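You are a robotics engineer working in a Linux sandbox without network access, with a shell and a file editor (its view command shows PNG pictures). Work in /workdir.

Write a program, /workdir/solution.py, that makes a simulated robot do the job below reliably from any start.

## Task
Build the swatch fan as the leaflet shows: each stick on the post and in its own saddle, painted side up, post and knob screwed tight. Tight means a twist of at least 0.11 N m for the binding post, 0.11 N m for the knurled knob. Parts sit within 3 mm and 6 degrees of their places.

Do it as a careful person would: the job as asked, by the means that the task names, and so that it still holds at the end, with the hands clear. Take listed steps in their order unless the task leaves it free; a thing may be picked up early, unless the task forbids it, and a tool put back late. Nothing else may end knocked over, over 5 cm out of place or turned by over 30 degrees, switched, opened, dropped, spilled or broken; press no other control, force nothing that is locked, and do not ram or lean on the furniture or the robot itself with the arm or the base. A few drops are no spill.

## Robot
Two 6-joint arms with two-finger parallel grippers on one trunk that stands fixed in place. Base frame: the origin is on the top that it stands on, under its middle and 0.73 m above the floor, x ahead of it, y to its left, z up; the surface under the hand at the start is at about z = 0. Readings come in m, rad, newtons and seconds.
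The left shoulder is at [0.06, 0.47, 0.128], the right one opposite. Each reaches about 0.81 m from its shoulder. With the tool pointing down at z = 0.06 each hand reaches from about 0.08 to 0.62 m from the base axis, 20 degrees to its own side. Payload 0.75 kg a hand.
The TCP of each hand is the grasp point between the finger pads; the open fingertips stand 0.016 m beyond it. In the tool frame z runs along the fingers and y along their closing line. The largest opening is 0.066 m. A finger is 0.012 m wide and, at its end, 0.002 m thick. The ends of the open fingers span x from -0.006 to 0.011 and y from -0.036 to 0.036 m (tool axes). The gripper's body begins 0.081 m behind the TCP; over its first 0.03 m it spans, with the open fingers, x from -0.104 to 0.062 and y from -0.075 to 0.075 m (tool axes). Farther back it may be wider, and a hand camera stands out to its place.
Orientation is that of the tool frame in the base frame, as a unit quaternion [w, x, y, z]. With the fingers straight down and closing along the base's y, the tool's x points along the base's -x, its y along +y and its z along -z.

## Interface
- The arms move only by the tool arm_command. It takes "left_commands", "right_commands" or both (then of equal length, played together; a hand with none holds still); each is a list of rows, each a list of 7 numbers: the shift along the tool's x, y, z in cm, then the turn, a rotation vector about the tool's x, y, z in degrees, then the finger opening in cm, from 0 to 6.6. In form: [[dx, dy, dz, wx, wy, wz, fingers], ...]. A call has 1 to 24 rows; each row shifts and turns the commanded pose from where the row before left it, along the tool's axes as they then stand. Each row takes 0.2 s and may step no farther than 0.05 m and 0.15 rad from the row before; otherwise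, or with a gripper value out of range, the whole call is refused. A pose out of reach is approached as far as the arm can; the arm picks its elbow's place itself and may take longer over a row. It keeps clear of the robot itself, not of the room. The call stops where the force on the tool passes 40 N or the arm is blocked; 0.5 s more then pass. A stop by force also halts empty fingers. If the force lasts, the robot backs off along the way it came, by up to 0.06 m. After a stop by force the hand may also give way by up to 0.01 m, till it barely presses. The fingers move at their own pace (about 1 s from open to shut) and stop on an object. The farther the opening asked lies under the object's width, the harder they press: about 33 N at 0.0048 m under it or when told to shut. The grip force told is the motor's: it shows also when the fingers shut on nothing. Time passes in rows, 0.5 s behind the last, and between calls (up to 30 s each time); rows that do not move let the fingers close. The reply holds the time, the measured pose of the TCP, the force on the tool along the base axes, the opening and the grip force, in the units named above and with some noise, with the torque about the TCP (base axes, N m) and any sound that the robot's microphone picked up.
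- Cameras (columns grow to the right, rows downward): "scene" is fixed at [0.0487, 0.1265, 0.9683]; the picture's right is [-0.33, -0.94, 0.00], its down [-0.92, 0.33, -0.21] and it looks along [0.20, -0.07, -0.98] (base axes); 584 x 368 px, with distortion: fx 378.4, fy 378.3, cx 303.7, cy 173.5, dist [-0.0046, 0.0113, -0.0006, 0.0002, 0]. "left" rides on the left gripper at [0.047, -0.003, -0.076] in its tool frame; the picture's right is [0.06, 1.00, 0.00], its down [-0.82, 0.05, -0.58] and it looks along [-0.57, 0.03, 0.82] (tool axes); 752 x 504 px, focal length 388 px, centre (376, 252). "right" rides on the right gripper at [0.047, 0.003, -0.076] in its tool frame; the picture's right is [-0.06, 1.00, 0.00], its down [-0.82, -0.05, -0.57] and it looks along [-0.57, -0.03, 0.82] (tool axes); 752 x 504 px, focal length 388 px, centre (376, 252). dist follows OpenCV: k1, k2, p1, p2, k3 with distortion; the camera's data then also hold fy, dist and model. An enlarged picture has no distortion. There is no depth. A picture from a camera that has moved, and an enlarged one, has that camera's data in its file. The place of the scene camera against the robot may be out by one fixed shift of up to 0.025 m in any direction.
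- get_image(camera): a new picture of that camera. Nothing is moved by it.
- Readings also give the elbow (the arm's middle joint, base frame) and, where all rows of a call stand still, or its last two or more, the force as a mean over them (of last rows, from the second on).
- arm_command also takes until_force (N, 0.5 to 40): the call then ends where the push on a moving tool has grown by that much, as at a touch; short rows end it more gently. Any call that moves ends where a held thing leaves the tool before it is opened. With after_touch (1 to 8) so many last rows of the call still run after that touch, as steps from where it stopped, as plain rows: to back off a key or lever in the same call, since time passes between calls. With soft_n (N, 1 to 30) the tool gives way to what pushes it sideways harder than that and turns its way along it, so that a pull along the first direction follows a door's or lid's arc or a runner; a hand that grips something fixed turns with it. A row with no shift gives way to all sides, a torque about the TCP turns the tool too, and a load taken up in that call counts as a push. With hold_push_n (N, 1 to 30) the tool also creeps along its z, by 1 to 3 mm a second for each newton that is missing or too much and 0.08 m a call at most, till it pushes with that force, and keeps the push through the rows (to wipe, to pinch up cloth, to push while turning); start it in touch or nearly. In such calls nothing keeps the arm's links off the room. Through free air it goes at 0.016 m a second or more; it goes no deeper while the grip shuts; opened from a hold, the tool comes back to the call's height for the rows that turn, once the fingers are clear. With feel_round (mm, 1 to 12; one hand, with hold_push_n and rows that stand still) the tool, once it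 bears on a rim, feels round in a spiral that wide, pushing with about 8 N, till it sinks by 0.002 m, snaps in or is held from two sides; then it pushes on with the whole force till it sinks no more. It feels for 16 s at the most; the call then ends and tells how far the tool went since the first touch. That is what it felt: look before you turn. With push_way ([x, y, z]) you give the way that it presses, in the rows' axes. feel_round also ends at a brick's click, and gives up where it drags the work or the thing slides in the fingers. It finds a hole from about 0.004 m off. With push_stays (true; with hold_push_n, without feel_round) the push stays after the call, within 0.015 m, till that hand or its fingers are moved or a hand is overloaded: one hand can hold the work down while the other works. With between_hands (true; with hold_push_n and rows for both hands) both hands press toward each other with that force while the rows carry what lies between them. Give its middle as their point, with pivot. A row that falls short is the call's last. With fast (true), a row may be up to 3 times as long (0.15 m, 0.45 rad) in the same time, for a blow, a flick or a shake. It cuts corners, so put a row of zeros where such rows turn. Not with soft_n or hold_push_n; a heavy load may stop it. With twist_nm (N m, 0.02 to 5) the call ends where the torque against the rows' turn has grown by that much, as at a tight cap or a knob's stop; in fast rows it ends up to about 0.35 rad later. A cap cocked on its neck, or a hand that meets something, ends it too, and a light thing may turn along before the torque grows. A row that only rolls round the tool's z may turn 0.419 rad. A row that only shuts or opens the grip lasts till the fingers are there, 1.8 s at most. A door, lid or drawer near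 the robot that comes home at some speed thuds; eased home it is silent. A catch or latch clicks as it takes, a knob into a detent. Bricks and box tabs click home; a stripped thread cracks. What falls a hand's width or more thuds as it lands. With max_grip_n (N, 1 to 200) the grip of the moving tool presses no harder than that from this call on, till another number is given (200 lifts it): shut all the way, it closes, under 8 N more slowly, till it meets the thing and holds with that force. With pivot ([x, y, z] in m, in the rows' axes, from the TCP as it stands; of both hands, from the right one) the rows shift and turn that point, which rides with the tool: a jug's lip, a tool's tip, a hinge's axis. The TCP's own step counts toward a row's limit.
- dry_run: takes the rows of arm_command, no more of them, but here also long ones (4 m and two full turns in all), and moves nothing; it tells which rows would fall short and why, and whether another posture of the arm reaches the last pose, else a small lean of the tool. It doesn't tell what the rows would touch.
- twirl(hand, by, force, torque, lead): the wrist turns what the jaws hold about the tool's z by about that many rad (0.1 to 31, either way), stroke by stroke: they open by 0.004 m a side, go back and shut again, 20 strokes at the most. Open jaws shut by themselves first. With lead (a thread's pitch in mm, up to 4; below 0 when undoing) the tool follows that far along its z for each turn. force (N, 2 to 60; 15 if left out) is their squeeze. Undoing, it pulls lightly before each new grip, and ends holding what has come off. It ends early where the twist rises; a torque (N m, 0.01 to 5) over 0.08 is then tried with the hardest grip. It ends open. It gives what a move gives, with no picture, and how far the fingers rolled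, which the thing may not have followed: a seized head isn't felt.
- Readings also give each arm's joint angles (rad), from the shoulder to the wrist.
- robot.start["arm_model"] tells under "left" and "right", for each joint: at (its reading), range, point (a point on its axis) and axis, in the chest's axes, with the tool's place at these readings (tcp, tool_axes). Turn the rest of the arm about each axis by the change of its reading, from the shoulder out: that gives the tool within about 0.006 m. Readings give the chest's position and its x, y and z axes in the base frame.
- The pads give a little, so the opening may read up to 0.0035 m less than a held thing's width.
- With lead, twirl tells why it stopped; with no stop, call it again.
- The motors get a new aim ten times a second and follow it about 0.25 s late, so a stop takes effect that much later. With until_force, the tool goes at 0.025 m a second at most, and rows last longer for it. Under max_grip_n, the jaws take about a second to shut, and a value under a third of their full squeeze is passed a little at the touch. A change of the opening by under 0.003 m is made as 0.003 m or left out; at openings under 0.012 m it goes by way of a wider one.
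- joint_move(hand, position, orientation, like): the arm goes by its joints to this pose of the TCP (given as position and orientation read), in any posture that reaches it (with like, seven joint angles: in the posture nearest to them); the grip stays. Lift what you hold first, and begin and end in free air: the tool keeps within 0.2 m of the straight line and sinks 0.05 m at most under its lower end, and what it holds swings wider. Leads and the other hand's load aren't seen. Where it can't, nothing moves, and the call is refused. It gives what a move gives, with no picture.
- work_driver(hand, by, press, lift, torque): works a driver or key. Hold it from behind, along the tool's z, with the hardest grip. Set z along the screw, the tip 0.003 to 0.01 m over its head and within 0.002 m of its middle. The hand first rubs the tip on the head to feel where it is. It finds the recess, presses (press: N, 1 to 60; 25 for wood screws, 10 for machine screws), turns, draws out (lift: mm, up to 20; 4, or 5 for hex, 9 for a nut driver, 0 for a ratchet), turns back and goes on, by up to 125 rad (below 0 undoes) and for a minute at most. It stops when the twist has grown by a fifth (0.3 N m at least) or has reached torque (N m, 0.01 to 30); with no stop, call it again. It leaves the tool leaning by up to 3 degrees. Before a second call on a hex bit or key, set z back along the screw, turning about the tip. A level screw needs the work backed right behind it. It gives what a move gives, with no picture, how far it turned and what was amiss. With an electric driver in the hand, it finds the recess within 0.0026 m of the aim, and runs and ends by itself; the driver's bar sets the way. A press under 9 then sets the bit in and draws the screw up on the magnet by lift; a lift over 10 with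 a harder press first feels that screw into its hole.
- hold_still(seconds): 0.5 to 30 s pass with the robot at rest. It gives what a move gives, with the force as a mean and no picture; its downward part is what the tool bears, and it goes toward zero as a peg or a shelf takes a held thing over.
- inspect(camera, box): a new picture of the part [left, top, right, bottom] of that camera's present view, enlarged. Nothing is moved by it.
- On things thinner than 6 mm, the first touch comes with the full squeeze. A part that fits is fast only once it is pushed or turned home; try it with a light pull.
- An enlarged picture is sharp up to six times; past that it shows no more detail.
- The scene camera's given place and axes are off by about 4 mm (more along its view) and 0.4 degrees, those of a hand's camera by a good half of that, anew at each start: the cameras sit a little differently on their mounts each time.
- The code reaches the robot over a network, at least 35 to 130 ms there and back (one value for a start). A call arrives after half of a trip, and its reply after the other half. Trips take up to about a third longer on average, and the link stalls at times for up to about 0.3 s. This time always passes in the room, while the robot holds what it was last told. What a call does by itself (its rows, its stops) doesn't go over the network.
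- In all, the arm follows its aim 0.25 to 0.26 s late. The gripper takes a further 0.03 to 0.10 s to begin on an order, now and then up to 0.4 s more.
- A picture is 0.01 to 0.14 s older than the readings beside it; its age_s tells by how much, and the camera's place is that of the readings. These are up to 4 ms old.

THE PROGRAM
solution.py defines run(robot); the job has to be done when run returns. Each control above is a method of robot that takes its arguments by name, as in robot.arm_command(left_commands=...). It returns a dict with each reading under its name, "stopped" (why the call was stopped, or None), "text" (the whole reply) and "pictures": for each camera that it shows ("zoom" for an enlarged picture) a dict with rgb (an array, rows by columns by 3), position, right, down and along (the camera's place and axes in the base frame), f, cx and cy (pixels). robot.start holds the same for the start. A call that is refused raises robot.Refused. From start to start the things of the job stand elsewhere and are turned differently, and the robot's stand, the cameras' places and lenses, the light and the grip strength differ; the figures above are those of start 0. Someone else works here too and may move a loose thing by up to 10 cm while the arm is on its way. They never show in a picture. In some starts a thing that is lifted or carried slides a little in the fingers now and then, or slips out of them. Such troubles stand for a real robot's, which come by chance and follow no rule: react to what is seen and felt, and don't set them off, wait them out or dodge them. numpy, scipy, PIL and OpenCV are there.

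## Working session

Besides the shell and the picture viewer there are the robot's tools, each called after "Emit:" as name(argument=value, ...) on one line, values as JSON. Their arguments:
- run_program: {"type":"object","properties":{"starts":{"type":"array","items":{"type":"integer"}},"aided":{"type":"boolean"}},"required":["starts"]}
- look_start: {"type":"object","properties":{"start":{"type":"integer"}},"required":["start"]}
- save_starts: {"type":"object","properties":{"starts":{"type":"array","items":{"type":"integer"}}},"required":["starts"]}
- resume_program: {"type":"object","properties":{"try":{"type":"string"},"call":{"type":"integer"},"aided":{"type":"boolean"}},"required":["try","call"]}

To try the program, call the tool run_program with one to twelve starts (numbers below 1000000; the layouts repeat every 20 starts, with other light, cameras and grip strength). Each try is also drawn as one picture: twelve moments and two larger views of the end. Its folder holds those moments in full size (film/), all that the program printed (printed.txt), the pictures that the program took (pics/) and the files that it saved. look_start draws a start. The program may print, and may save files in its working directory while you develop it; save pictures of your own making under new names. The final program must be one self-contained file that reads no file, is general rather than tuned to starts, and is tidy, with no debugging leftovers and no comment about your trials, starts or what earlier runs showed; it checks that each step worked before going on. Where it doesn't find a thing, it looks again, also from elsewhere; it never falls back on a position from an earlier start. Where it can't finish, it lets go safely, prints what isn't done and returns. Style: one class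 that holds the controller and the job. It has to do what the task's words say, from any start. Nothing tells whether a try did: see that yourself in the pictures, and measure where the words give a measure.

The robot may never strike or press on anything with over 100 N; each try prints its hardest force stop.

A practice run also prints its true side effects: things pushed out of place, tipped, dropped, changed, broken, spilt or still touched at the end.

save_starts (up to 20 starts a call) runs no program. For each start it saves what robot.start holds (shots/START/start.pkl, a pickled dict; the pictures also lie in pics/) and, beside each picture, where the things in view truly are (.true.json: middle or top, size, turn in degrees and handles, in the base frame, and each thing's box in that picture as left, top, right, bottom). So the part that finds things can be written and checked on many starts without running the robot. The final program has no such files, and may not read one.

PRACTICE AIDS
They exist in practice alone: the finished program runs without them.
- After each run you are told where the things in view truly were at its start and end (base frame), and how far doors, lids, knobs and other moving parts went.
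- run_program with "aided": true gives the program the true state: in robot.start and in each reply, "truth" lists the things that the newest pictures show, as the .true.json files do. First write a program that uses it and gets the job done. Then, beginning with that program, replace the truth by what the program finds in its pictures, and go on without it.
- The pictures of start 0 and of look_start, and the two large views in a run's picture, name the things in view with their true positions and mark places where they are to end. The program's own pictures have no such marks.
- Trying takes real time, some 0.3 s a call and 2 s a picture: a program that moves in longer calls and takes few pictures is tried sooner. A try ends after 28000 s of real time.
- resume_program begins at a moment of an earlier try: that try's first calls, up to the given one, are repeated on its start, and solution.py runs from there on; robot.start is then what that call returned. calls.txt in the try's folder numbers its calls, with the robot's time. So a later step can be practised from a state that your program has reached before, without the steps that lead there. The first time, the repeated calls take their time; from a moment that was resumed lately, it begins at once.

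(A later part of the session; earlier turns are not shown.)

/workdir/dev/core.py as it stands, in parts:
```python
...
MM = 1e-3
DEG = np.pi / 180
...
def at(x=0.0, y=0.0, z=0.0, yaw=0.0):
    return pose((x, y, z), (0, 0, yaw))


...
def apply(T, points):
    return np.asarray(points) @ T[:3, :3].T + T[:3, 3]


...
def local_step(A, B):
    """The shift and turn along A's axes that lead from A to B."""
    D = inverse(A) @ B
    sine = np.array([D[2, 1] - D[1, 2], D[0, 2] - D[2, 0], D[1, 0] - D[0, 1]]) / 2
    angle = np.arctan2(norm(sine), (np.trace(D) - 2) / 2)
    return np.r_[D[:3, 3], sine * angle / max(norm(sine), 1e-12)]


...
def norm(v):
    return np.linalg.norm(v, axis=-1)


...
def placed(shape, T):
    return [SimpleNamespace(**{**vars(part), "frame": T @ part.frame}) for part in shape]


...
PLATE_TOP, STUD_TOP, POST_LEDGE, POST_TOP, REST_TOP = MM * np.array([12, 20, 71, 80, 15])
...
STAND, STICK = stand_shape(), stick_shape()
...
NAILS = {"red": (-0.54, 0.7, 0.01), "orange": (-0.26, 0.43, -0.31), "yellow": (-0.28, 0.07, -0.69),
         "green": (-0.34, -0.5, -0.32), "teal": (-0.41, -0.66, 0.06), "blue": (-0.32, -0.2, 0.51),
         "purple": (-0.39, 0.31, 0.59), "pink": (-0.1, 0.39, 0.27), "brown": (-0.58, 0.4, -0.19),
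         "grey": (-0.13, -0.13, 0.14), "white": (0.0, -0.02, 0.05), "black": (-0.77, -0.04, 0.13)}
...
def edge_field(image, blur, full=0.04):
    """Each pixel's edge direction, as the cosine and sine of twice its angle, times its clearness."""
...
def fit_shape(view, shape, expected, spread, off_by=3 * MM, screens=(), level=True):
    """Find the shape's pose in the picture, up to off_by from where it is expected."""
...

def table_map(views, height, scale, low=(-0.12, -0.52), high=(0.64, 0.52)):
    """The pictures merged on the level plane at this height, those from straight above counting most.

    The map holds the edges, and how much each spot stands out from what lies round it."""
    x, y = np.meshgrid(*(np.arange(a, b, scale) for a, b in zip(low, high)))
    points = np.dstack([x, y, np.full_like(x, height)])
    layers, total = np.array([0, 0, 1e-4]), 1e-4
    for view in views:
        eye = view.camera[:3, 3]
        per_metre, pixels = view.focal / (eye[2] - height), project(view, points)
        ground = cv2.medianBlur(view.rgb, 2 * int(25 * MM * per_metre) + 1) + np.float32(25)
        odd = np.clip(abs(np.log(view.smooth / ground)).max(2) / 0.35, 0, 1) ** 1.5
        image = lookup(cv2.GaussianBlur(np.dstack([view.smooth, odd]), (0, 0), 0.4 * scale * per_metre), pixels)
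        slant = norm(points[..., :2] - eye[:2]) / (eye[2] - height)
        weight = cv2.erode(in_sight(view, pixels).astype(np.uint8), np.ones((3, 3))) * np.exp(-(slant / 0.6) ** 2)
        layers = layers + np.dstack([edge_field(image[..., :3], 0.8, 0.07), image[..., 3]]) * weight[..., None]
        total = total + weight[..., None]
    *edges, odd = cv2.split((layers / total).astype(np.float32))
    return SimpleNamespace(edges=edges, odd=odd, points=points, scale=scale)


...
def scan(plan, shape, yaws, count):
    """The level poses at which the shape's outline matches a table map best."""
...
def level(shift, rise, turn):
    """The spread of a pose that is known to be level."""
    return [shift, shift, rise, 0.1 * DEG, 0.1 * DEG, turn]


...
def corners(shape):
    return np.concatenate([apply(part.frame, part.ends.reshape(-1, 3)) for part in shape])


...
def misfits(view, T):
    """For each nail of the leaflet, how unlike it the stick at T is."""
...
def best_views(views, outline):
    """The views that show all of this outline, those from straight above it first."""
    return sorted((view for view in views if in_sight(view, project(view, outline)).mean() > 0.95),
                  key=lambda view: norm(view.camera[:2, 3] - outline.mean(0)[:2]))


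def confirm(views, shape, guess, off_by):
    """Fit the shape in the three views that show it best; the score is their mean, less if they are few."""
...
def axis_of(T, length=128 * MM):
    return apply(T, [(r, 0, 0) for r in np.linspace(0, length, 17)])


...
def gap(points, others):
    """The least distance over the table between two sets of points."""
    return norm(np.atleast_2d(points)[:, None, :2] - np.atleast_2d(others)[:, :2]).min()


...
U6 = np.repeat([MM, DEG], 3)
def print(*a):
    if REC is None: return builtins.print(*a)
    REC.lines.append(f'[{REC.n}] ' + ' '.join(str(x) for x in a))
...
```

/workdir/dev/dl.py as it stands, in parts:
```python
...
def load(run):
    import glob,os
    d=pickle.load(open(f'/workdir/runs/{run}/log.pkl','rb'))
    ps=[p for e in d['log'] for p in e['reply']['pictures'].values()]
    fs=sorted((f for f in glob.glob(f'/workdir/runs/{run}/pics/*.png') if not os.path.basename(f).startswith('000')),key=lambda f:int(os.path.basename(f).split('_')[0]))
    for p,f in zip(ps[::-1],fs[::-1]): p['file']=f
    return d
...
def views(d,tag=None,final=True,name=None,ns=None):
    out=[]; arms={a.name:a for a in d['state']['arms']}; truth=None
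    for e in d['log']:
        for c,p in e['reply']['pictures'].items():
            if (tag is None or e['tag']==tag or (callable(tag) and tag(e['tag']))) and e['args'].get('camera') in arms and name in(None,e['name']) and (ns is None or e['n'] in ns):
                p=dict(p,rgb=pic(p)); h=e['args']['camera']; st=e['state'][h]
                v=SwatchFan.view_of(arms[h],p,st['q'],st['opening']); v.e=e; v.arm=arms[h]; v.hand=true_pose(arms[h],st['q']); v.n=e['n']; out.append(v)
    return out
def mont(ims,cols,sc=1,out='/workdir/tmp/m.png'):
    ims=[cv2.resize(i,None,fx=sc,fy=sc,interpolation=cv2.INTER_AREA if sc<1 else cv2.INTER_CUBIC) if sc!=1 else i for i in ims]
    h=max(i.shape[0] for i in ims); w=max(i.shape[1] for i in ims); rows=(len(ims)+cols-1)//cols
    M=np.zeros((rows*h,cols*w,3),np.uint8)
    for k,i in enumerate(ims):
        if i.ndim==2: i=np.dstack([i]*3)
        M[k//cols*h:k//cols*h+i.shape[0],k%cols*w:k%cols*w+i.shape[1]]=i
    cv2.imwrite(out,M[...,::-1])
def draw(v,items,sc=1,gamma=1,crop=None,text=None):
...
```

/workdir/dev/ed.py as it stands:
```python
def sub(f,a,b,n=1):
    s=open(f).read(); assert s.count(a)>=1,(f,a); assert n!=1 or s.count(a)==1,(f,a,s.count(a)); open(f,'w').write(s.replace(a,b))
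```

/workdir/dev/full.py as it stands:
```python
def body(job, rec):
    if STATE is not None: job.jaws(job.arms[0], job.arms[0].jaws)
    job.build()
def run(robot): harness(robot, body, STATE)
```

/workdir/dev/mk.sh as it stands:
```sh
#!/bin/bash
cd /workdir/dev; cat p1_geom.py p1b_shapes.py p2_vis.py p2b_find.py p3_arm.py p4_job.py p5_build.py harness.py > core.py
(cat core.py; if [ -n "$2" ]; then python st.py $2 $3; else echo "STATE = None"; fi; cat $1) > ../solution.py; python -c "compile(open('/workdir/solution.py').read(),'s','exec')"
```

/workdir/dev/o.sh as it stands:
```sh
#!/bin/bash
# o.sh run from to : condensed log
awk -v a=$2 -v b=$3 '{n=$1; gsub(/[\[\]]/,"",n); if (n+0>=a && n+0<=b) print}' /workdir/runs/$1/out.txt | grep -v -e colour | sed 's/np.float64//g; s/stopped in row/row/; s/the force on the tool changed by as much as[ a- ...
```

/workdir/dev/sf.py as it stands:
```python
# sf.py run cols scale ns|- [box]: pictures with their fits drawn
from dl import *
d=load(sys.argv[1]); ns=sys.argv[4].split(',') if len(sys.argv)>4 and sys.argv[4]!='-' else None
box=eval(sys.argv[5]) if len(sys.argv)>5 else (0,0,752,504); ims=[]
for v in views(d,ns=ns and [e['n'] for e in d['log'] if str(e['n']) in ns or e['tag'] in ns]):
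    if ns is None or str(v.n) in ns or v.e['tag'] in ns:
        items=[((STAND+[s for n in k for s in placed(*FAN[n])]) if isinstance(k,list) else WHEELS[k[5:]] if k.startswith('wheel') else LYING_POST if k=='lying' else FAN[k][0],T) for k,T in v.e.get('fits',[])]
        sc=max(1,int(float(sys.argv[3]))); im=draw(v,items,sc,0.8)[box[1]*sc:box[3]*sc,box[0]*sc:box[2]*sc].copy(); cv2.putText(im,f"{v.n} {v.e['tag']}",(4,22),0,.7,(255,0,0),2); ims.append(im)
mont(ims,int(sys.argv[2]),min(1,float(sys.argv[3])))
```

Emit:
resume_program(try="045_start510", call=551, aided=true)

```text
start 510: the program ran to its end; ended at 1749 s after 532 calls; force stops 0; side effects: none; picture: runs/050_start510/film.png
truly, at the start (base frame, m): swatch stick middle [0.268, -0.253, 0.018], turned -90.0 degrees; swatch stick middle [0.31, 0.215, 0.018], turned 80.0 degrees; swatch stick middle [0.373, -0.255, 0.018], turned -90.0 degrees; swatch stick middle [0.206, 0.232, 0.018], turned 80.0 degrees; swatch stick middle [0.196, -0.251, 0.018], turned -92.0 degrees; swatch stick middle [0.343, 0.209, 0.018], turned 81.0 degrees; swatch stick middle [0.301, -0.253, 0.018], turned -92.0 degrees; swatch stick middle [0.24, 0.226, 0.018], turned 81.0 degrees; swatch stick middle [0.232, -0.252, 0.018], turned -91.0 degrees; swatch stick middle [0.377, 0.204, 0.018], turned 82.0 degrees; swatch stick middle [0.273, 0.221, 0.018], turned 82.0 degrees; swatch stick middle [0.337, -0.254, 0.018], turned -91.0 degrees; spacer collar middle [0.227, 0.093, 0.005], turned 21.0 degrees; binding post middle [0.101, -0.003, 0.008], turned 125.0 degrees; knurled knob middle [0.31, 0.089, 0.007], turned 101.0 degrees; stick rest middle [0.291, 0.216, 0.008], turned -99.0 degrees
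truly, at the end (base frame, m): swatch stick middle [0.26, 0.026, 0.027], turned 74.0 degrees; swatch stick middle [0.273, 0.021, 0.03], turned 61.0 degrees; swatch stick middle [0.285, 0.012, 0.033], turned 45.0 degrees; swatch stick middle [0.294, 0.001, 0.036], turned 33.0 degrees; swatch stick middle [0.3, -0.013, 0.039], turned 18.0 degrees; swatch stick middle [0.303, -0.027, 0.042], turned 4.0 degrees; swatch stick middle [0.303, -0.042, 0.045], turned -10.0 degrees; swatch stick middle [0.24, 0.226, 0.018], turned 81.0 degrees; swatch stick middle [0.232, -0.252, 0.018], turned -91.0 degrees; swatch stick middle [0.377, 0.204, 0.018], turned 82.0 degrees; swatch stick middle [0.273, 0.221, 0.018], turned 82.0 degrees; swatch stick middle [0.337, -0.254, 0.018], turned -91.0 degrees; spacer collar middle [0.227, 0.093, 0.005], turned 21.0 degrees; binding post middle [0.243, -0.031, 0.046], turned -6.0 degrees; knurled knob middle [0.125, -0.076, 0.007], turned 161.0 degrees; open polish bottle middle [0.269, -0.45, 0.033], turned -78.0 degrees
built 8 ['red', 'orange', 'yellow', 'green', 'teal', 'blue', 'purple', 'pink', 'brown', 'grey', 'white', 'black'] ['[131] the blue is not where it was', '[180] the blue is nowhere to be seen', '[230] the blue is nowhere to be seen', '[280] the blue is nowhere to be seen', '[395] a part has slipped out of the fingers'] calls 532 cpu 149 MB 354
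```

Emit:
resume_program(try="045_start512", call=399, aided=true)

```text
start 512: the program ran to its end; ended at 1264 s after 422 calls; force stops 0; side effects: none; picture: runs/051_start512/film.png
truly, at the start (base frame, m): swatch stick middle [0.197, -0.243, 0.018], turned -85.0 degrees; swatch stick middle [0.215, 0.164, 0.018], turned 103.0 degrees; swatch stick middle [0.302, -0.235, 0.018], turned -85.0 degrees; swatch stick middle [0.113, 0.138, 0.018], turned 103.0 degrees; swatch stick middle [0.126, -0.248, 0.018], turned -87.0 degrees; swatch stick middle [0.247, 0.172, 0.018], turned 104.0 degrees; swatch stick middle [0.23, -0.24, 0.018], turned -87.0 degrees; swatch stick middle [0.146, 0.146, 0.018], turned 104.0 degrees; swatch stick middle [0.161, -0.245, 0.018], turned -86.0 degrees; swatch stick middle [0.28, 0.181, 0.018], turned 105.0 degrees; swatch stick middle [0.179, 0.154, 0.018], turned 105.0 degrees; swatch stick middle [0.266, -0.238, 0.018], turned -86.0 degrees; spacer collar middle [0.149, -0.069, 0.005], turned -164.0 degrees; binding post middle [0.169, 0.271, 0.009], turned -10.0 degrees; knurled knob middle [0.403, -0.011, 0.007], turned -80.0 degrees; header sign middle [0.405, -0.445, 0.064], turned -90.0 degrees
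truly, at the end (base frame, m): swatch stick middle [0.259, 0.025, 0.027], turned 76.0 degrees; swatch stick middle [0.273, 0.019, 0.03], turned 61.0 degrees; swatch stick middle [0.285, 0.012, 0.033], turned 48.0 degrees; swatch stick middle [0.294, 0.001, 0.036], turned 34.0 degrees; swatch stick middle [0.301, -0.013, 0.039], turned 20.0 degrees; swatch stick middle [0.304, -0.027, 0.042], turned 6.0 degrees; swatch stick middle [0.23, -0.24, 0.018], turned -87.0 degrees; swatch stick middle [0.146, 0.146, 0.018], turned 104.0 degrees; swatch stick middle [0.161, -0.245, 0.018], turned -86.0 degrees; swatch stick middle [0.28, 0.181, 0.018], turned 105.0 degrees; swatch stick middle [0.179, 0.154, 0.018], turned 105.0 degrees; swatch stick middle [0.266, -0.238, 0.018], turned -86.0 degrees; spacer collar middle [0.149, -0.069, 0.005], turned -164.0 degrees; binding post middle [0.244, -0.033, 0.046], turned 118.0 degrees; knurled knob middle [0.403, -0.011, 0.007], turned -80.0 degrees; open polish bottle middle [0.269, -0.45, 0.033], turned -78.0 degrees
built 7 ['red', 'orange', 'yellow', 'green', 'teal', 'blue', 'purple', 'pink', 'brown', 'grey', 'white', 'black'] ['[257] a part has slipped out of the fingers'] calls 422 cpu 132 MB 372
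```

Emit:
resume_program(try="045_start515", call=1257, aided=true)

```text
start 515: the program ran to its end; ended at 2002 s after 202 calls; force stops 0; side effects: none; picture: runs/052_start515/film.png
truly, at the start (base frame, m): swatch stick middle [0.2, -0.224, 0.018], turned -75.0 degrees; swatch stick middle [0.15, 0.26, 0.018], turned 109.0 degrees; swatch stick middle [0.302, -0.198, 0.018], turned -75.0 degrees; swatch stick middle [0.051, 0.225, 0.018], turned 109.0 degrees; swatch stick middle [0.131, -0.242, 0.018], turned -77.0 degrees; swatch stick middle [0.182, 0.272, 0.018], turned 110.0 degrees; swatch stick middle [0.232, -0.216, 0.018], turned -77.0 degrees; swatch stick middle [0.083, 0.236, 0.018], turned 110.0 degrees; swatch stick middle [0.166, -0.233, 0.018], turned -76.0 degrees; swatch stick middle [0.214, 0.283, 0.018], turned 111.0 degrees; swatch stick middle [0.115, 0.248, 0.018], turned 111.0 degrees; swatch stick middle [0.267, -0.207, 0.018], turned -76.0 degrees; spacer collar middle [0.37, 0.01, 0.005], turned -99.0 degrees; binding post middle [0.105, -0.016, 0.008], turned 63.0 degrees; knurled knob middle [0.333, -0.038, 0.007], turned 34.0 degrees; leaflet middle [0.496, 0.019, 0.133], turned -90.0 degrees
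truly, at the end (base frame, m): swatch stick middle [0.209, 0.078, 0.027], turned 74.0 degrees; swatch stick middle [0.222, 0.072, 0.03], turned 59.0 degrees; swatch stick middle [0.234, 0.063, 0.033], turned 45.0 degrees; swatch stick middle [0.243, 0.052, 0.036], turned 31.0 degrees; swatch stick middle [0.248, 0.038, 0.039], turned 17.0 degrees; swatch stick middle [0.251, 0.023, 0.042], turned 3.0 degrees; swatch stick middle [0.25, 0.009, 0.045], turned -11.0 degrees; swatch stick middle [0.246, -0.005, 0.048], turned -24.0 degrees; swatch stick middle [0.238, -0.018, 0.051], turned -39.0 degrees; swatch stick middle [0.228, -0.027, 0.055], turned -53.0 degrees; swatch stick middle [0.216, -0.035, 0.058], turned -66.0 degrees; swatch stick middle [0.201, -0.038, 0.061], turned -81.0 degrees; spacer collar middle [0.192, 0.02, 0.064], turned -21.0 degrees; binding post middle [0.192, 0.02, 0.046], turned 64.0 degrees; knurled knob middle [0.192, 0.02, 0.078], turned -174.0 degrees; header sign middle [0.355, -0.395, 0.064], turned -90.0 degrees
built 15 ['red', 'orange', 'yellow', 'green', 'teal', 'blue', 'purple', 'pink', 'brown', 'grey', 'white', 'black'] [] calls 202 cpu 32 MB 307
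```

Emit:
resume_program(try="045_start519", call=592, aided=true)

```text
start 519: the program ran to its end; ended at 1389 s after 358 calls; force stops 0; side effects: none; picture: runs/053_start519/film.png
truly, at the start (base frame, m): swatch stick middle [0.3, -0.083, 0.018], turned -82.0 degrees; swatch stick middle [0.299, 0.331, 0.018], turned 110.0 degrees; swatch stick middle [0.404, -0.069, 0.018], turned -82.0 degrees; swatch stick middle [0.201, 0.294, 0.018], turned 110.0 degrees; swatch stick middle [0.229, -0.092, 0.018], turned -84.0 degrees; swatch stick middle [0.331, 0.343, 0.018], turned 111.0 degrees; swatch stick middle [0.333, -0.079, 0.018], turned -84.0 degrees; swatch stick middle [0.232, 0.306, 0.018], turned 111.0 degrees; swatch stick middle [0.265, -0.087, 0.018], turned -83.0 degrees; swatch stick middle [0.362, 0.355, 0.018], turned 112.0 degrees; swatch stick middle [0.264, 0.318, 0.018], turned 112.0 degrees; swatch stick middle [0.369, -0.074, 0.018], turned -83.0 degrees; spacer collar middle [0.351, 0.046, 0.005], turned 42.0 degrees; binding post middle [0.089, 0.315, 0.008], turned 129.0 degrees; knurled knob middle [0.332, 0.136, 0.007], turned -50.0 degrees; stick rest middle [0.316, -0.079, 0.008], turned -83.0 degrees
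truly, at the end (base frame, m): swatch stick middle [0.211, 0.176, 0.027], turned 74.0 degrees; swatch stick middle [0.225, 0.171, 0.03], turned 59.0 degrees; swatch stick middle [0.237, 0.162, 0.033], turned 45.0 degrees; swatch stick middle [0.245, 0.151, 0.036], turned 32.0 degrees; swatch stick middle [0.251, 0.138, 0.039], turned 18.0 degrees; swatch stick middle [0.255, 0.122, 0.042], turned 4.0 degrees; swatch stick middle [0.254, 0.108, 0.045], turned -10.0 degrees; swatch stick middle [0.384, 0.169, 0.003], turned -60.0 degrees; swatch stick middle [0.265, -0.087, 0.018], turned -83.0 degrees; swatch stick middle [0.355, 0.366, 0.018], turned 124.0 degrees; swatch stick middle [0.264, 0.318, 0.018], turned 112.0 degrees; swatch stick middle [0.369, -0.074, 0.018], turned -83.0 degrees; spacer collar middle [0.351, 0.046, 0.005], turned 42.0 degrees; binding post middle [0.195, 0.119, 0.046], turned 12.0 degrees; knurled knob middle [0.157, -0.045, 0.007], turned -110.0 degrees; header sign middle [0.355, -0.295, 0.064], turned -90.0 degrees
built 8 ['red', 'orange', 'yellow', 'green', 'teal', 'blue', 'purple', 'pink', 'brown', 'grey', 'white', 'black'] ['[239] a part has slipped out of the fingers'] calls 358 cpu 65 MB 346
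```

Emit:
resume_program(try="045_start505", call=329, aided=true)

```text
start 505: the program ran to its end; ended at 836 s after 199 calls; force stops 0; side effects: none; picture: runs/054_start505/film.png
truly, at the start (base frame, m): swatch stick middle [0.243, -0.24, 0.018], turned -71.0 degrees; swatch stick middle [0.286, 0.201, 0.018], turned 120.0 degrees; swatch stick middle [0.343, -0.208, 0.018], turned -71.0 degrees; swatch stick middle [0.196, 0.146, 0.018], turned 120.0 degrees; swatch stick middle [0.174, -0.262, 0.018], turned -73.0 degrees; swatch stick middle [0.314, 0.219, 0.018], turned 121.0 degrees; swatch stick middle [0.274, -0.23, 0.018], turned -73.0 degrees; swatch stick middle [0.225, 0.164, 0.018], turned 121.0 degrees; swatch stick middle [0.209, -0.251, 0.018], turned -72.0 degrees; swatch stick middle [0.343, 0.236, 0.018], turned 122.0 degrees; swatch stick middle [0.254, 0.182, 0.018], turned 122.0 degrees; swatch stick middle [0.309, -0.219, 0.018], turned -72.0 degrees; spacer collar middle [0.436, -0.293, 0.005], turned -101.0 degrees; binding post middle [0.363, 0.02, 0.009], turned 59.0 degrees; knurled knob middle [0.104, 0.029, 0.007], turned 134.0 degrees; stick rest middle [0.258, -0.233, 0.008], turned -72.0 degrees
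truly, at the end (base frame, m): swatch stick middle [0.207, 0.023, 0.027], turned 77.0 degrees; swatch stick middle [0.221, 0.018, 0.03], turned 64.0 degrees; swatch stick middle [0.233, 0.01, 0.033], turned 49.0 degrees; swatch stick middle [0.11, 0.138, 0.003], turned 99.0 degrees; swatch stick middle [0.174, -0.262, 0.018], turned -73.0 degrees; swatch stick middle [0.314, 0.219, 0.018], turned 121.0 degrees; swatch stick middle [0.274, -0.23, 0.018], turned -73.0 degrees; swatch stick middle [0.225, 0.164, 0.018], turned 121.0 degrees; swatch stick middle [0.209, -0.251, 0.018], turned -72.0 degrees; swatch stick middle [0.343, 0.236, 0.018], turned 122.0 degrees; swatch stick middle [0.254, 0.182, 0.018], turned 122.0 degrees; swatch stick middle [0.309, -0.219, 0.018], turned -72.0 degrees; spacer collar middle [0.436, -0.293, 0.005], turned -101.0 degrees; binding post middle [0.194, -0.036, 0.046], turned -174.0 degrees; knurled knob middle [0.104, 0.029, 0.007], turned 134.0 degrees; header sign middle [0.355, -0.445, 0.064], turned -90.0 degrees
built 4 ['red', 'orange', 'yellow', 'green', 'teal', 'blue', 'purple', 'pink', 'brown', 'grey', 'white', 'black'] [] calls 199 cpu 58 MB 353
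```

```bash
cd /workdir/dev; ./o.sh 050_start510 40 400 150 | grep -v -e stock -e "fan" -e sight | head -70; echo; ./o.sh 051_start512 200 258 150 | grep -v stock | tail -14;echo; ./o.sh 053_start519 200 240 150 | grep -v stock | tail -12; echo;  ./o.sh 049_start518 50 172 150 | grep -v stock | tail -40
```

```text
[49] lean blue 0.45 [325.37 75.11 23.1 ] [39. 17. 17.] 0.04
[49] lean blue 0.45 [325.53 75.06 22.83] [39. 17. 17.] 0.04
[49] lean blue 0.45 [325.2 75.08 23.26] [40. 17. 19.] 0.05
[49] lean blue 0.45 [325.4 74.97 22.92] [39. 17. 18.] 0.05
[49] plan blue ('left', (33.9), 'lean', 0, 'place', array([129., 193., 0.]), -80, 'from', 39)
[55] locate blue 0.63 225 [11.37 -1.7 -7.1 6.06 4.66 -0.31] [2.31 0.46 3.01] z 28.8
[57] locate blue 0.54 248 [-2.38 0.4 3.67 6.04 0. -0.08] [1.64 0.32 1.49] z 33.1
[60] stop: row 9 (left hand): force[0.1, 0.2, -0.9] [-0.06, -0.1, 0.03] []
[62] stop: row 7 (left hand): force[-3.7, 3.6, -0.2] [-0.08, -0.07, 0.0] []
[63] table at 2.8 seen 33.1
[66] gripped blue 0.001 [-0.14 0.04 -0.05 -0.09 -0.09 0.04]
[72] stop: row 12 (left hand): force[0.2, -3.1, 0.1] [0.18, 0.05, 0.06] []
[74] stop: row 5 (left hand): force[0.3, 1.3, 0.1] [-0.08, -0.06, -0.06] []
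[76] stop: row 8 (left hand): force[0.4, 1.3, 1.5] [-0.08, 0.09, -0.02] []
[77] set down [-0.42 1.13 7.2 -0.03 -0.37 0.02]
[125] plan blue ('left', (39.7), 'lean', 0, 'place', array([124., 196., 0.]), -74, 'from', -74)
[131] locate blue 0.23 197 [-4.53 1.89 0.96 -0. -0. 0.97] [1. 0.32 2.81] z 1.2
[131] Setback: the blue is not where it was
[180] Setback: the blue is nowhere to be seen
[230] Setback: the blue is nowhere to be seen
[280] Setback: the blue is nowhere to be seen
[330] plan blue ('left', (39.3), 'lean', 0, 'place', array([107., 259., 0.]), -73, 'from', -73)
[336] locate blue 0.72 227 [-0.92 -0.11 4.77 0. 0.01 -0.12] [0.43 0.17 0.9 ] z 5.0
[336] face 0.015 0.241
[336] plan blue ('left', (39.1), 'lean', 0, 'place', array([107., 260., 5.]), -73, 'from', -73)
[341] locate blue 0.72 217 [ 0.52 -0.2 -0.62 0. -0.01 0.04] [0.32 0.17 0.91] z 4.3
[341] face 0.023 0.196
[341] turn right 1 [-inf -inf -inf -inf -inf -inf -inf 2.2]
[341] plan blue ('left', (14.8), 'lean', 24, 'place', array([ 114., -152., 0.]), -80, 'from', -73)
[346] locate blue 0.71 256 [-1.56 -0.13 -0.77 -0. -0.01 -0.01] [0.63 0.15 0.99] z 3.6
[348] locate blue 0.68 311 [ 0.61 0.22 -0.72 -0. -0.01 0.06] [0.8 0.15 0.96] z 2.9
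[351] stop: row 6 (left hand): force[-0.7, -4.2, -3.0] [-0.15, -0.05, 0.04] []
[353] stop: row 3 (left hand): force[-0.1, 0.9, 0.7] [-0.06, 0.02, -0.07] []
[354] table at 3.4 seen 2.9
[357] gripped blue 0.0138 [-1.17 1.81 1.01 -0.2 -0.44 -0.47]
[363] stop: row 21 (left hand): force[-0.3, -1.3, -0.1] [-0.06, -0.07, -0.06] []
[365] stop: row 7 (left hand): force[-0.2, 11.9, -0.7] [-0.12, 0.05, 0.02] []
[366] set down [ 0.23 -0.93 3.47 -0.37 -0.34 0.03]
[376] locate blue 0.31 140 [ 6.87 -0.05 -0.17 0. -0. -1.03] [0.42 0.25 3. ] z -0.2
[378] locate blue 0.33 159 [-0.04 -0.05 0.14 0. -0. -2.09] [0.28 0.23 2.66] z -0.0
[381] stop: row 7 (right hand): force[-0.8, -2.6, 0.0] [0.14, -0.01, 0.01] []
[383] stop: row 6 (right hand): force[0.1, -4.7, 1.3] [0.16, -0.03, -0.01] []
[384] table at 2.8 seen -0.0
[387] gripped blue 0.0138 [-0.29 0.31 0.84 0.03 0.01 -0.07]
[394] SOUND ['heard: thud', 'row 8 (right hand): the held thing left the tool; the commanded pose is now the measured one']
[394] stop: row 8 (right hand): the held thing left the tool; the commanded [2.4, 0.2, -3.5] [0.06, -0.05, 0.03] []
[395] Setback: a part has slipped out of the fingers

[234] fan 0.62 993 [ 0.18 0.18 0.47 -0.03 -0.01 0.14]
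[234] sight teal 0.65 slid [-0.04 -0.03 0.16 0.03 -1.85 0.34] rel [ 0.01 -0.83 -43.86 0.11 -1.88 0.07]
[238] fan 0.57 2012 [-0.67 0.14 -0.09 0.03 0.01 -0.01]
[238] place teal 0.65 [ 0.14 -0.73 0.33 0.31 0.07 -0.09]
[238] plan blue ('left', (38.7), 'lean', 0, 'place', array([259., 115., 15.]), -76, 'from', -76)
[243] locate blue 0.72 169 [-0.19 -1.13 1.48 0. 0. 0.08] [0.44 0.23 0.7 ] z 16.7
[243] face 1.765 0.204
[243] plan blue ('left', (30.4), 'lean', 0, 'place', array([239., -32., 45.]), -175, 'from', -76)
[248] locate blue 0.76 109 [ 0.5 0.63 -0.37 0. -0. 0.03] [0.74 0.17 1.99] z 16.3
[250] locate blue 0.75 131 [-0.44 -0.63 0.04 0. -0. -0.02] [0.74 0.17 1.57] z 16.3
[253] gripped blue 0.0148 [-0.41 0.98 0.49 -0.11 -0.03 0.01]
[255] SOUND ['heard: thud']
[256] stop: row 1 (left hand): the held thing left the tool; the commanded p [-1.4, 3.6, -0.7] [-0.06, -0.1, 0.05] []
[257] Setback: a part has slipped out of the fingers

[218] fan 0.62 2089 [ 0.08 0.39 0.04 0.04 -0.04 -0. ]
[218] place blue 0.69 [ 0.56 -0.48 -0.21 0.14 -0.3 0.04]
[218] plan purple ('right', (38.4), 'lean', 0, 'place', array([322., -21., 15.]), 96, 'from', 96)
[224] locate purple 0.73 209 [ 0.79 -1.36 0.76 0. 0. -0.08] [0.46 0.22 0.74] z 15.6
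[224] face 1.567 0.389
[224] plan purple ('left', (32.1), 'lean', 12, 'place', array([188., 118., 47.]), -10, 'from', -84)
[230] locate purple 0.75 251 [-2.16 -0.72 -0.97 0. -0. 0.19] [0.48 0.16 0.91] z 14.6
[232] locate purple 0.76 303 [-0. 0.01 -0.11 0. -0. 0. ] [0.51 0.15 0.76] z 14.5
[235] gripped purple 0.015 [ 0.45 -0.72 1.5 0.03 -0.14 0.03]
[238] SOUND ['heard: thud', 'row 1 (left hand): the held thing left the tool; the commanded pose is now the measured one']
[238] stop: row 1 (left hand): the held thing left the tool; the commanded p [-7.1, 12.4, -2.3] [-0.08, -0.07, 0.11] []
[239] Setback: a part has slipped out of the fingers

[51] lean yellow 0.6 [257.49 -38.68 41.82] [-93. 37. 1.] 0.09
[51] lean yellow 0.6 [257.48 -38.81 41.97] [-93. 37. 2.] 0.09
[51] lean yellow 0.59 [257.53 -38.67 41.86] [-93. 38. -2.] 0.08
[51] lean yellow 0.59 [257.5 -38.7 41.85] [-93. 37. 2.] 0.09
[51] plan yellow ('right', (38.4), 'lean', 0, 'place', array([ 114., -168., 0.]), 80, 'from', -93)
[55] locate yellow 0.61 236 [-0.44 0.51 0.24 0.9 -0.01 -0.23] [0.71 0.18 1.09] z 77.0
[57] locate yellow 0.64 362 [-0.14 0.18 -0.17 0.72 -0.01 -0.01] [0.67 0.17 1.08] z 77.0
[60] gripped yellow 0.015 [-1.07 -0.39 0.43 0.04 0.05 -0.12]
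[66] stop: row 12 (right hand): force[-0.5, 2.2, -1.0] [0.0, -0.01, -0.03] []
[68] stop: row 5 (right hand): force[0.5, -2.5, -0.5] [0.07, 0.03, -0.01] []
[69] set down [ 0.16 -0.03 4.93 -0.05 -0.11 0.16]
[73] plan yellow ('right', (39.4), 'lean', 0, 'place', array([ 114., -168., 0.]), 80, 'from', 80)
[77] locate yellow 0.75 236 [ 0.68 0.21 0.07 -0. -0.01 0.03] [0.22 0.16 0.81] z 0.1
[77] face 1.468 0.141
[77] plan yellow ('right', (34.8), 'lean', 12, 'place', array([245., 69., 45.]), 47, 'from', 80)
[82] locate yellow 0.74 243 [ 0.17 -0.16 0.03 0. -0.01 -0.08] [0.51 0.16 0.9 ] z 0.1
[84] locate yellow 0.74 293 [-0.28 0.03 0.52 0. -0.01 0.01] [0.54 0.16 0.8 ] z 0.6
[87] stop: row 7 (right hand): force[0.6, -2.3, 0.4] [0.17, 0.09, 0.0] []
[89] stop: row 5 (right hand): force[-0.3, -1.3, -0.6] [0.18, 0.1, 0.01] []
[90] table at 0.9 seen 0.6
[94] gripped yellow 0.0147 [-0.61 0.55 0.34 -0.05 -0.2 -0.14]
[97] SOUND ['heard: thud', 'row 1 (right hand): the held thing left the tool; the commanded pose is now the measured one']
[97] stop: row 1 (right hand): the held thing left the tool; the commanded [-0.1, 1.5, 0.8] [-0.13, -0.04, -0.05] []
[98] Setback: a part has slipped out of the fingers
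[147] plan yellow ('right', (38.7), 'lean', 0, 'place', array([ 93., -254., -0.]), 79, 'from', 79)
[151] locate yellow 0.75 223 [-0.06 -0.16 0.21 0. -0.01 -0.23] [0.26 0.16 0.85] z 0.1
[151] face 1.496 0.218
[151] plan yellow ('right', (34.0), 'lean', 12, 'place', array([245., 69., 45.]), 47, 'from', 79)
[156] locate yellow 0.75 239 [-0.16 -0.56 -0.66 0. -0.01 -0.11] [0.54 0.17 0.97] z -0.6
[158] locate yellow 0.74 292 [-0.04 0.27 0.59 0. -0.01 0.18] [0.53 0.16 0.77] z -0.0
[161] stop: row 7 (right hand): force[0.6, 1.0, -1.6] [0.14, 0.08, 0.01] []
[163] stop: row 4 (right hand): force[1.7, 2.4, -1.5] [0.13, 0.07, 0.04] []
[164] table at 0.4 seen -0.0
[167] gripped yellow 0.0147 [-0.33 1.02 0.05 -0.16 -0.21 -0.46]
[169] stop: row 3 (right hand): the held thing left the tool; the commanded [-0.9, -1.2, -1.2] [0.08, -0.04, -0.05] []
[170] Setback: a part has slipped out of the fingers
```

```bash
cd /workdir/dev; python sf.py 050_start510 2 0.9 131,336,376,378; cat dl.py | head -60
```

```text
from core import *
import pickle,sys,time
np.set_printoptions(precision=2,suppress=True,linewidth=200)
U=np.repeat([MM,DEG],3)
def load(run):
    import glob,os
    d=pickle.load(open(f'/workdir/runs/{run}/log.pkl','rb'))
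    ps=[p for e in d['log'] for p in e['reply']['pictures'].values()]
    fs=sorted((f for f in glob.glob(f'/workdir/runs/{run}/pics/*.png') if not os.path.basename(f).startswith('000')),key=lambda f:int(os.path.basename(f).split('_')[0]))
    for p,f in zip(ps[::-1],fs[::-1]): p['file']=f
    return d
def pic(p): return cv2.imdecode(p['png'],1) if 'png' in p else np.ascontiguousarray(cv2.imread(p['file'])[...,::-1])
def views(d,tag=None,final=True,name=None,ns=None):
    out=[]; arms={a.name:a for a in d['state']['arms']}; truth=None
    for e in d['log']:
        for c,p in e['reply']['pictures'].items():
            if (tag is None or e['tag']==tag or (callable(tag) and tag(e['tag']))) and e['args'].get('camera') in arms and name in(None,e['name']) and (ns is None or e['n'] in ns):
                p=dict(p,rgb=pic(p)); h=e['args']['camera']; st=e['state'][h]
                v=SwatchFan.view_of(arms[h],p,st['q'],st['opening']); v.e=e; v.arm=arms[h]; v.hand=true_pose(arms[h],st['q']); v.n=e['n']; out.append(v)
    return out
def mont(ims,cols,sc=1,out='/workdir/tmp/m.png'):
    ims=[cv2.resize(i,None,fx=sc,fy=sc,interpolation=cv2.INTER_AREA if sc<1 else cv2.INTER_CUBIC) if sc!=1 else i for i in ims]
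    h=max(i.shape[0] for i in ims); w=max(i.shape[1] for i in ims); rows=(len(ims)+cols-1)//cols
    M=np.zeros((rows*h,cols*w,3),np.uint8)
    for k,i in enumerate(ims):
        if i.ndim==2: i=np.dstack([i]*3)
        M[k//cols*h:k//cols*h+i.shape[0],k%cols*w:k%cols*w+i.shape[1]]=i
    cv2.imwrite(out,M[...,::-1])
def draw(v,items,sc=1,gamma=1,crop=None,text=None):
    im=cv2.resize((255*(v.rgb/255.)**gamma).astype(np.uint8),None,fx=sc,fy=sc,interpolation=cv2.INTER_CUBIC); allp=[]
    for (shape,T),col in zip(items,[(255,0,0),(0,200,0),(0,80,255),(255,0,255)]*9):
        pp=norm(T[:3,3]-v.camera[:3,3])/v.focal
        P=apply(T,visible_edges(shape,apply(inverse(T),v.camera[:3,3]),pp*3/sc)[0]); uv=project(v,P); uv=uv[in_sight(v,uv)]; uv=((uv+.5)*sc).astype(int); im[uv[:,1],uv[:,0]]=col; allp.append(uv)
    if crop:
        uv=allp[0] if len(allp[0]) else np.array([[376,252]]); c=(uv.min(0)+uv.max(0))//2; w,h=crop; x=int(np.clip(c[0]-w//2,0,max(0,im.shape[1]-w))); y=int(np.clip(c[1]-h//2,0,max(0,im.shape[0]-h))); im=im[y:y+h,x:x+w].copy()
    if text: cv2.putText(im,str(text),(4,14),0,.5,(255,0,0),1)
    return im
def truth(d):
    out={}
    for t in d['start'].get('truth',[]): out.setdefault(t['name'],[]).append(t)
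    return out
CAL={s:(f'010_start{s}' if s in(0,8) else f'014_start{s}' if s<7 else f'017_start{s}') for s in range(20)}
def all_truth(d):
    T={}
    for e in [dict(reply=d['start'])]+d['log']:
        for t in e['reply'].get('truth',[]) or []: T.setdefault(t['name'],{}).setdefault(tuple(np.round(t['centre'],3)),t)
    return {k:list(v.values()) for k,v in T.items()}
def caljob(s): return job_from(pickle.loads(pickle.load(open(f'/workdir/runs/cal{s}/log.pkl','rb'))['marks']['cal'][1]))
```

View /workdir/tmp/m.png

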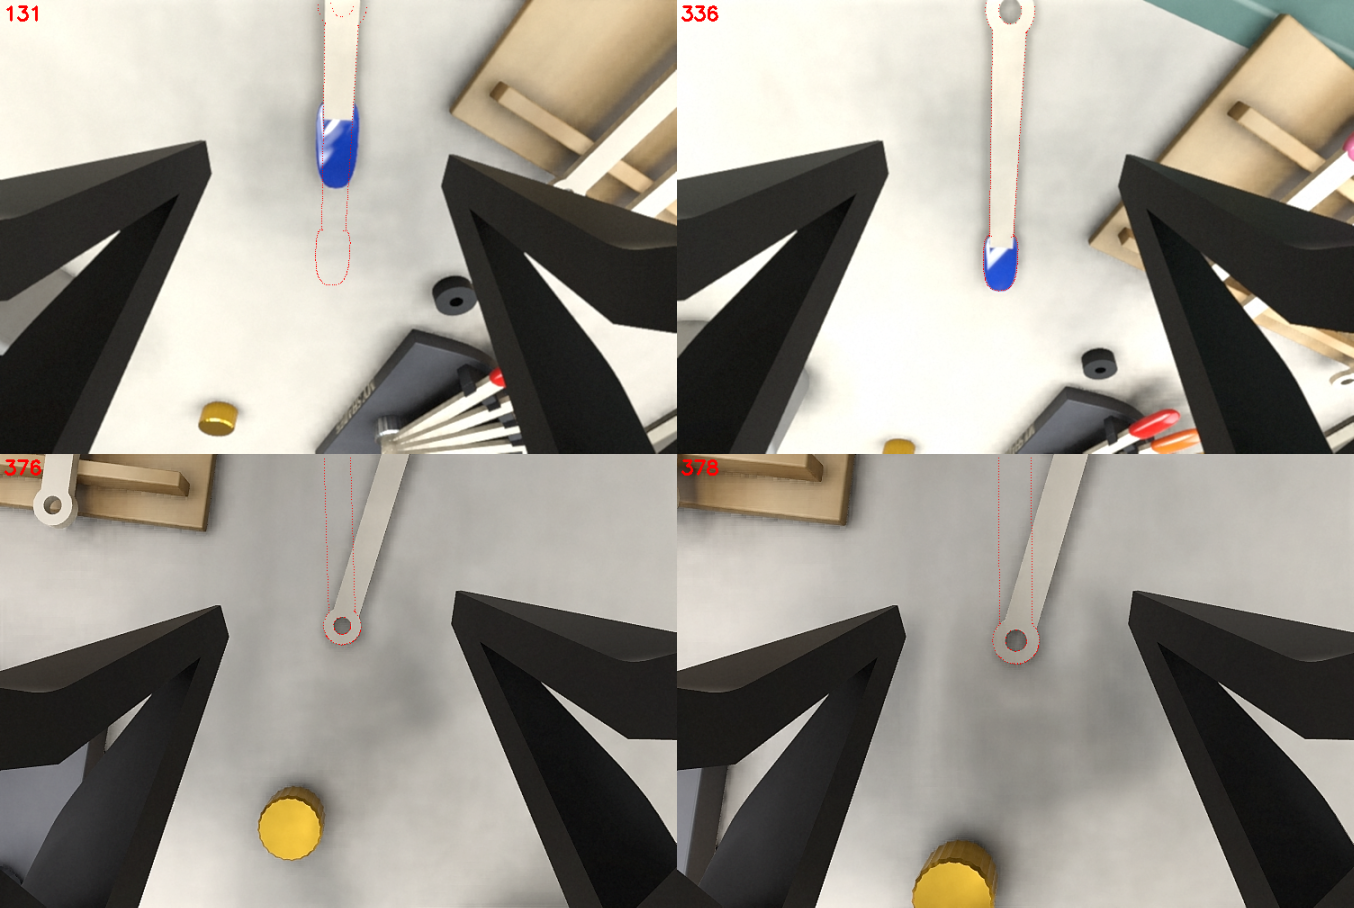

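```bash
cd /workdir/dev; cat > t73.py <<'E'
from dl import *
import core
core.print=lambda *a:None
d=load('050_start510')
T0=at(.107,.259,0.002,-73*DEG)
for a,b in (80,125),(132,180),(181,230),(231,280),(281,330):
    vs=views(d,ns=range(a,b+1)); s=confirm(vs,STICK,T0,6*MM)
    builtins.print(a,len(vs),len(best_views(vs,apply(T0,corners(STICK)))),round(s.score,2),[round(fit_shape(v,STICK,s.T,level(3*MM,2*MM,2*DEG),4*MM).score,2) for v in best_views(vs,apply(T0,corners(STICK)))],[round(misfits(*x)[5],2) for x in s.views])
    for h in 0,REST_TOP:
        g=scan(table_map(vs,h+3*MM,2*MM),placed(STICK,at(-60*MM)),np.arange(0,360,4)*DEG,45)
        builtins.print('   ',h,[(k,(local_step(T0,T@at(-60*MM))/U6)[[0,1,5]].round()) for k,T in enumerate(g) if gap(T[:3,3],axis_of(T0))<0.02])
    if a==132: mont([draw(v,[]) for v in best_views(vs,apply(T0,corners(STICK)))[:4]],2,0.9)
E
python t73.py
```

```text
80 20 5 0.0 [np.float64(0.18), np.float64(0.14), np.float64(0.14), np.float64(0.13), np.float64(0.16)] []
    0 []
    0.015 []
132 19 6 0.55 [np.float64(0.54), np.float64(0.71), np.float64(0.57), np.float64(0.35), np.float64(0.42), np.float64(0.53)] [np.float64(0.05), np.float64(0.21), np.float64(0.2)]
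    0 []
    0.015 []
181 19 8 0.57 [np.float64(0.63), np.float64(0.67), np.float64(0.58), np.float64(0.49), np.float64(0.54), np.float64(0.48), np.float64(0.5), np.float64(0.52)] [np.float64(0.03), np.float64(0.19), np.float64(0.23)]
    0 []
    0.015 []
231 19 7 0.54 [np.float64(0.48), np.float64(0.71), np.float64(0.59), np.float64(0.58), np.float64(0.53), np.float64(0.59), np.float64(0.48)] [np.float64(0.05), np.float64(0.2), np.float64(0.21)]
    0 []
    0.015 []
281 19 8 0.61 [np.float64(0.69), np.float64(0.7), np.float64(0.63), np.float64(0.48), np.float64(0.55), np.float64(0.58), np.float64(0.63), np.float64(0.5)] [np.float64(0.12), np.float64(0.2), np.float64(0.23)]
    0 [(35, array([-1., -1.,  1.]))]
    0.015 []
```

View /workdir/tmp/m.png

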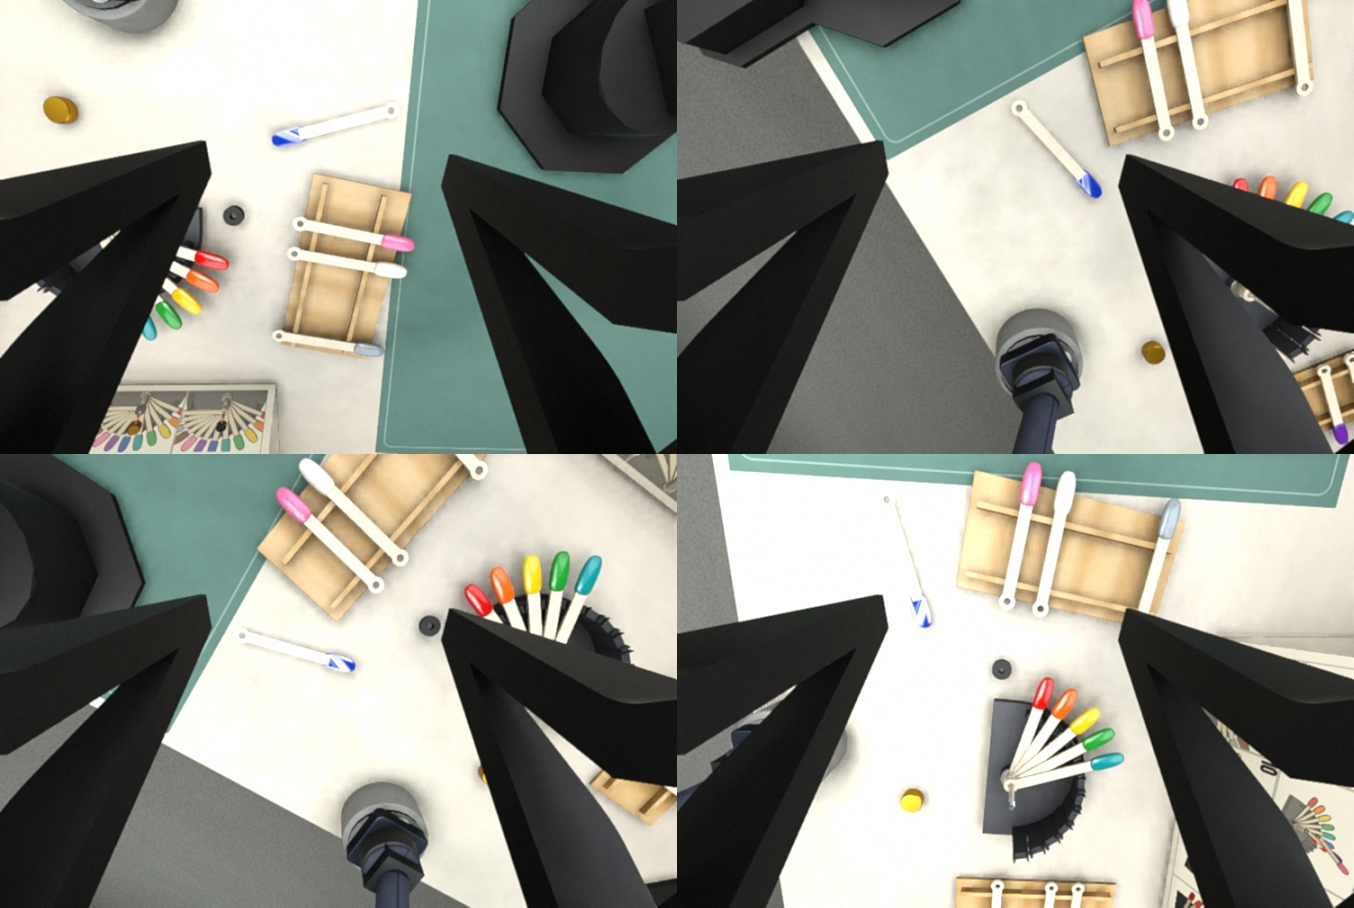

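```bash
cd /workdir/dev; python - <<'E'
from ed import sub
sub('p2_vis.py','def table_map(views, height, scale, low=(-0.12, -0.52), high=(0.64, 0.52)):','def table_map(views, height, scale, contrast=0.07):')
sub('p2_vis.py','x, y = np.meshgrid(*(np.arange(a, b, scale) for a, b in zip(low, high)))','x, y = np.meshgrid(np.arange(-0.12, 0.64, scale), np.arange(-0.52, 0.52, scale))')
sub('p2_vis.py','edge_field(image[..., :3], 0.8, 0.07)','edge_field(image[..., :3], 0.8, contrast)')
E
./mk.sh full.py; cat > t73.py <<'E'
from dl import *
import core
core.print=lambda *a:None
C=[('050_start510',a,b,at(.107,.259,0.002,-73*DEG)) for a,b in ((132,180),(181,230),(231,280),(281,330))]+[('050_start510',80,125,at(.124,.196,0,-74*DEG)),('049_start518',99,147,at(.093,-.254,0,79*DEG))]
for r,a,b,T0 in C:
    d=load(r); vs=views(d,ns=range(a,b+1)); out=[]
    for c in 0.07,0.04,0.025,0.015,0.01:
        g=scan(table_map(vs,3*MM,2*MM,c),placed(STICK,at(-60*MM)),np.arange(0,360,4)*DEG,150)
        out.append([k for k,T in enumerate(g) if norm(local_step(T0,T@at(-60*MM))*(1,1,0,0,0,.06))<0.008][:1])
    builtins.print(r,a,out)
E
python t73.py
```

```text
050_start510 132 [[81], [24], [20], [17], [8]]
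050_start510 181 [[78], [37], [19], [7], [4]]
050_start510 231 [[86], [39], [24], [16], [8]]
050_start510 281 [[35], [18], [13], [4], [4]]
050_start510 80 [[], [], [24], [23], [10]]
049_start518 99 [[0], [0], [0], [0], [0]]
```

```bash
cd /workdir/dev; cat > t74.py <<'E'
from dl import *
import core,glob,re,os,ast
core.print=lambda *a:None
seen=set()
for f in sorted(glob.glob('/workdir/runs/04[025]_*/out.txt')+glob.glob('/workdir/runs/03[6-9]_*/out.txt')):
    r=f.split('/')[-2]; done=0
    if not glob.glob(f'/workdir/runs/{r}/pics/1*png'): continue
    for l in open(f):
        m=re.match(r'\[(\d+)\] stock (.*)',l)
        if not m or done>=1: continue
        n=int(m[1]); S=ast.literal_eval(m[2]); low={k:v for k,v in S.items() if k in NAILS and v[2]<6}
        if not low or n<150: continue
        d=load(r); vs=views(d,ns=range(n-46,n+1)); done+=1
        if len(vs)<15: continue
        gs=[scan(table_map(vs,3*MM,2*MM,c),placed(STICK,at(-60*MM)),np.arange(0,360,4)*DEG,150) for c in (0.07,0.025,0.012)]
        for k,v in low.items():
            T0=at(v[0]*MM,v[1]*MM,0,v[3]*DEG)
            builtins.print(r,n,k,v[4],[[j for j,T in enumerate(g) if norm(local_step(T0,T@at(-60*MM))*(1,1,0,0,0,.06))<0.008][:1] for g in gs],flush=True)
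E
timeout 550 python t74.py
```

```text
040_start210 334 grey 0.57 [[10], [17], [16]]
042_start402 431 grey 0.66 [[27], [0], [0]]
042_start406 542 teal 0.65 [[19], [4], [4]]
045_start501 489 blue 0.64 [[2], [0], [0]]
045_start501 489 grey 0.61 [[38], [6], [1]]
045_start505 379 green 0.59 [[9], [1], [0]]
045_start507 511 yellow 0.6 [[7], [7], [11]]
045_start508 1132 purple 0.56 [[4], [0], [0]]
045_start513 285 red 0.64 [[5], [4], [3]]
045_start515 605 teal 0.65 [[1], [6], [5]]
045_start517 452 orange 0.66 [[24], [2], [1]]
045_start518 336 blue 0.66 [[8], [0], [0]]
045_start519 642 pink 0.67 [[0], [0], [0]]
045_start519 642 blue 0.58 [[1], [13], [27]]
```

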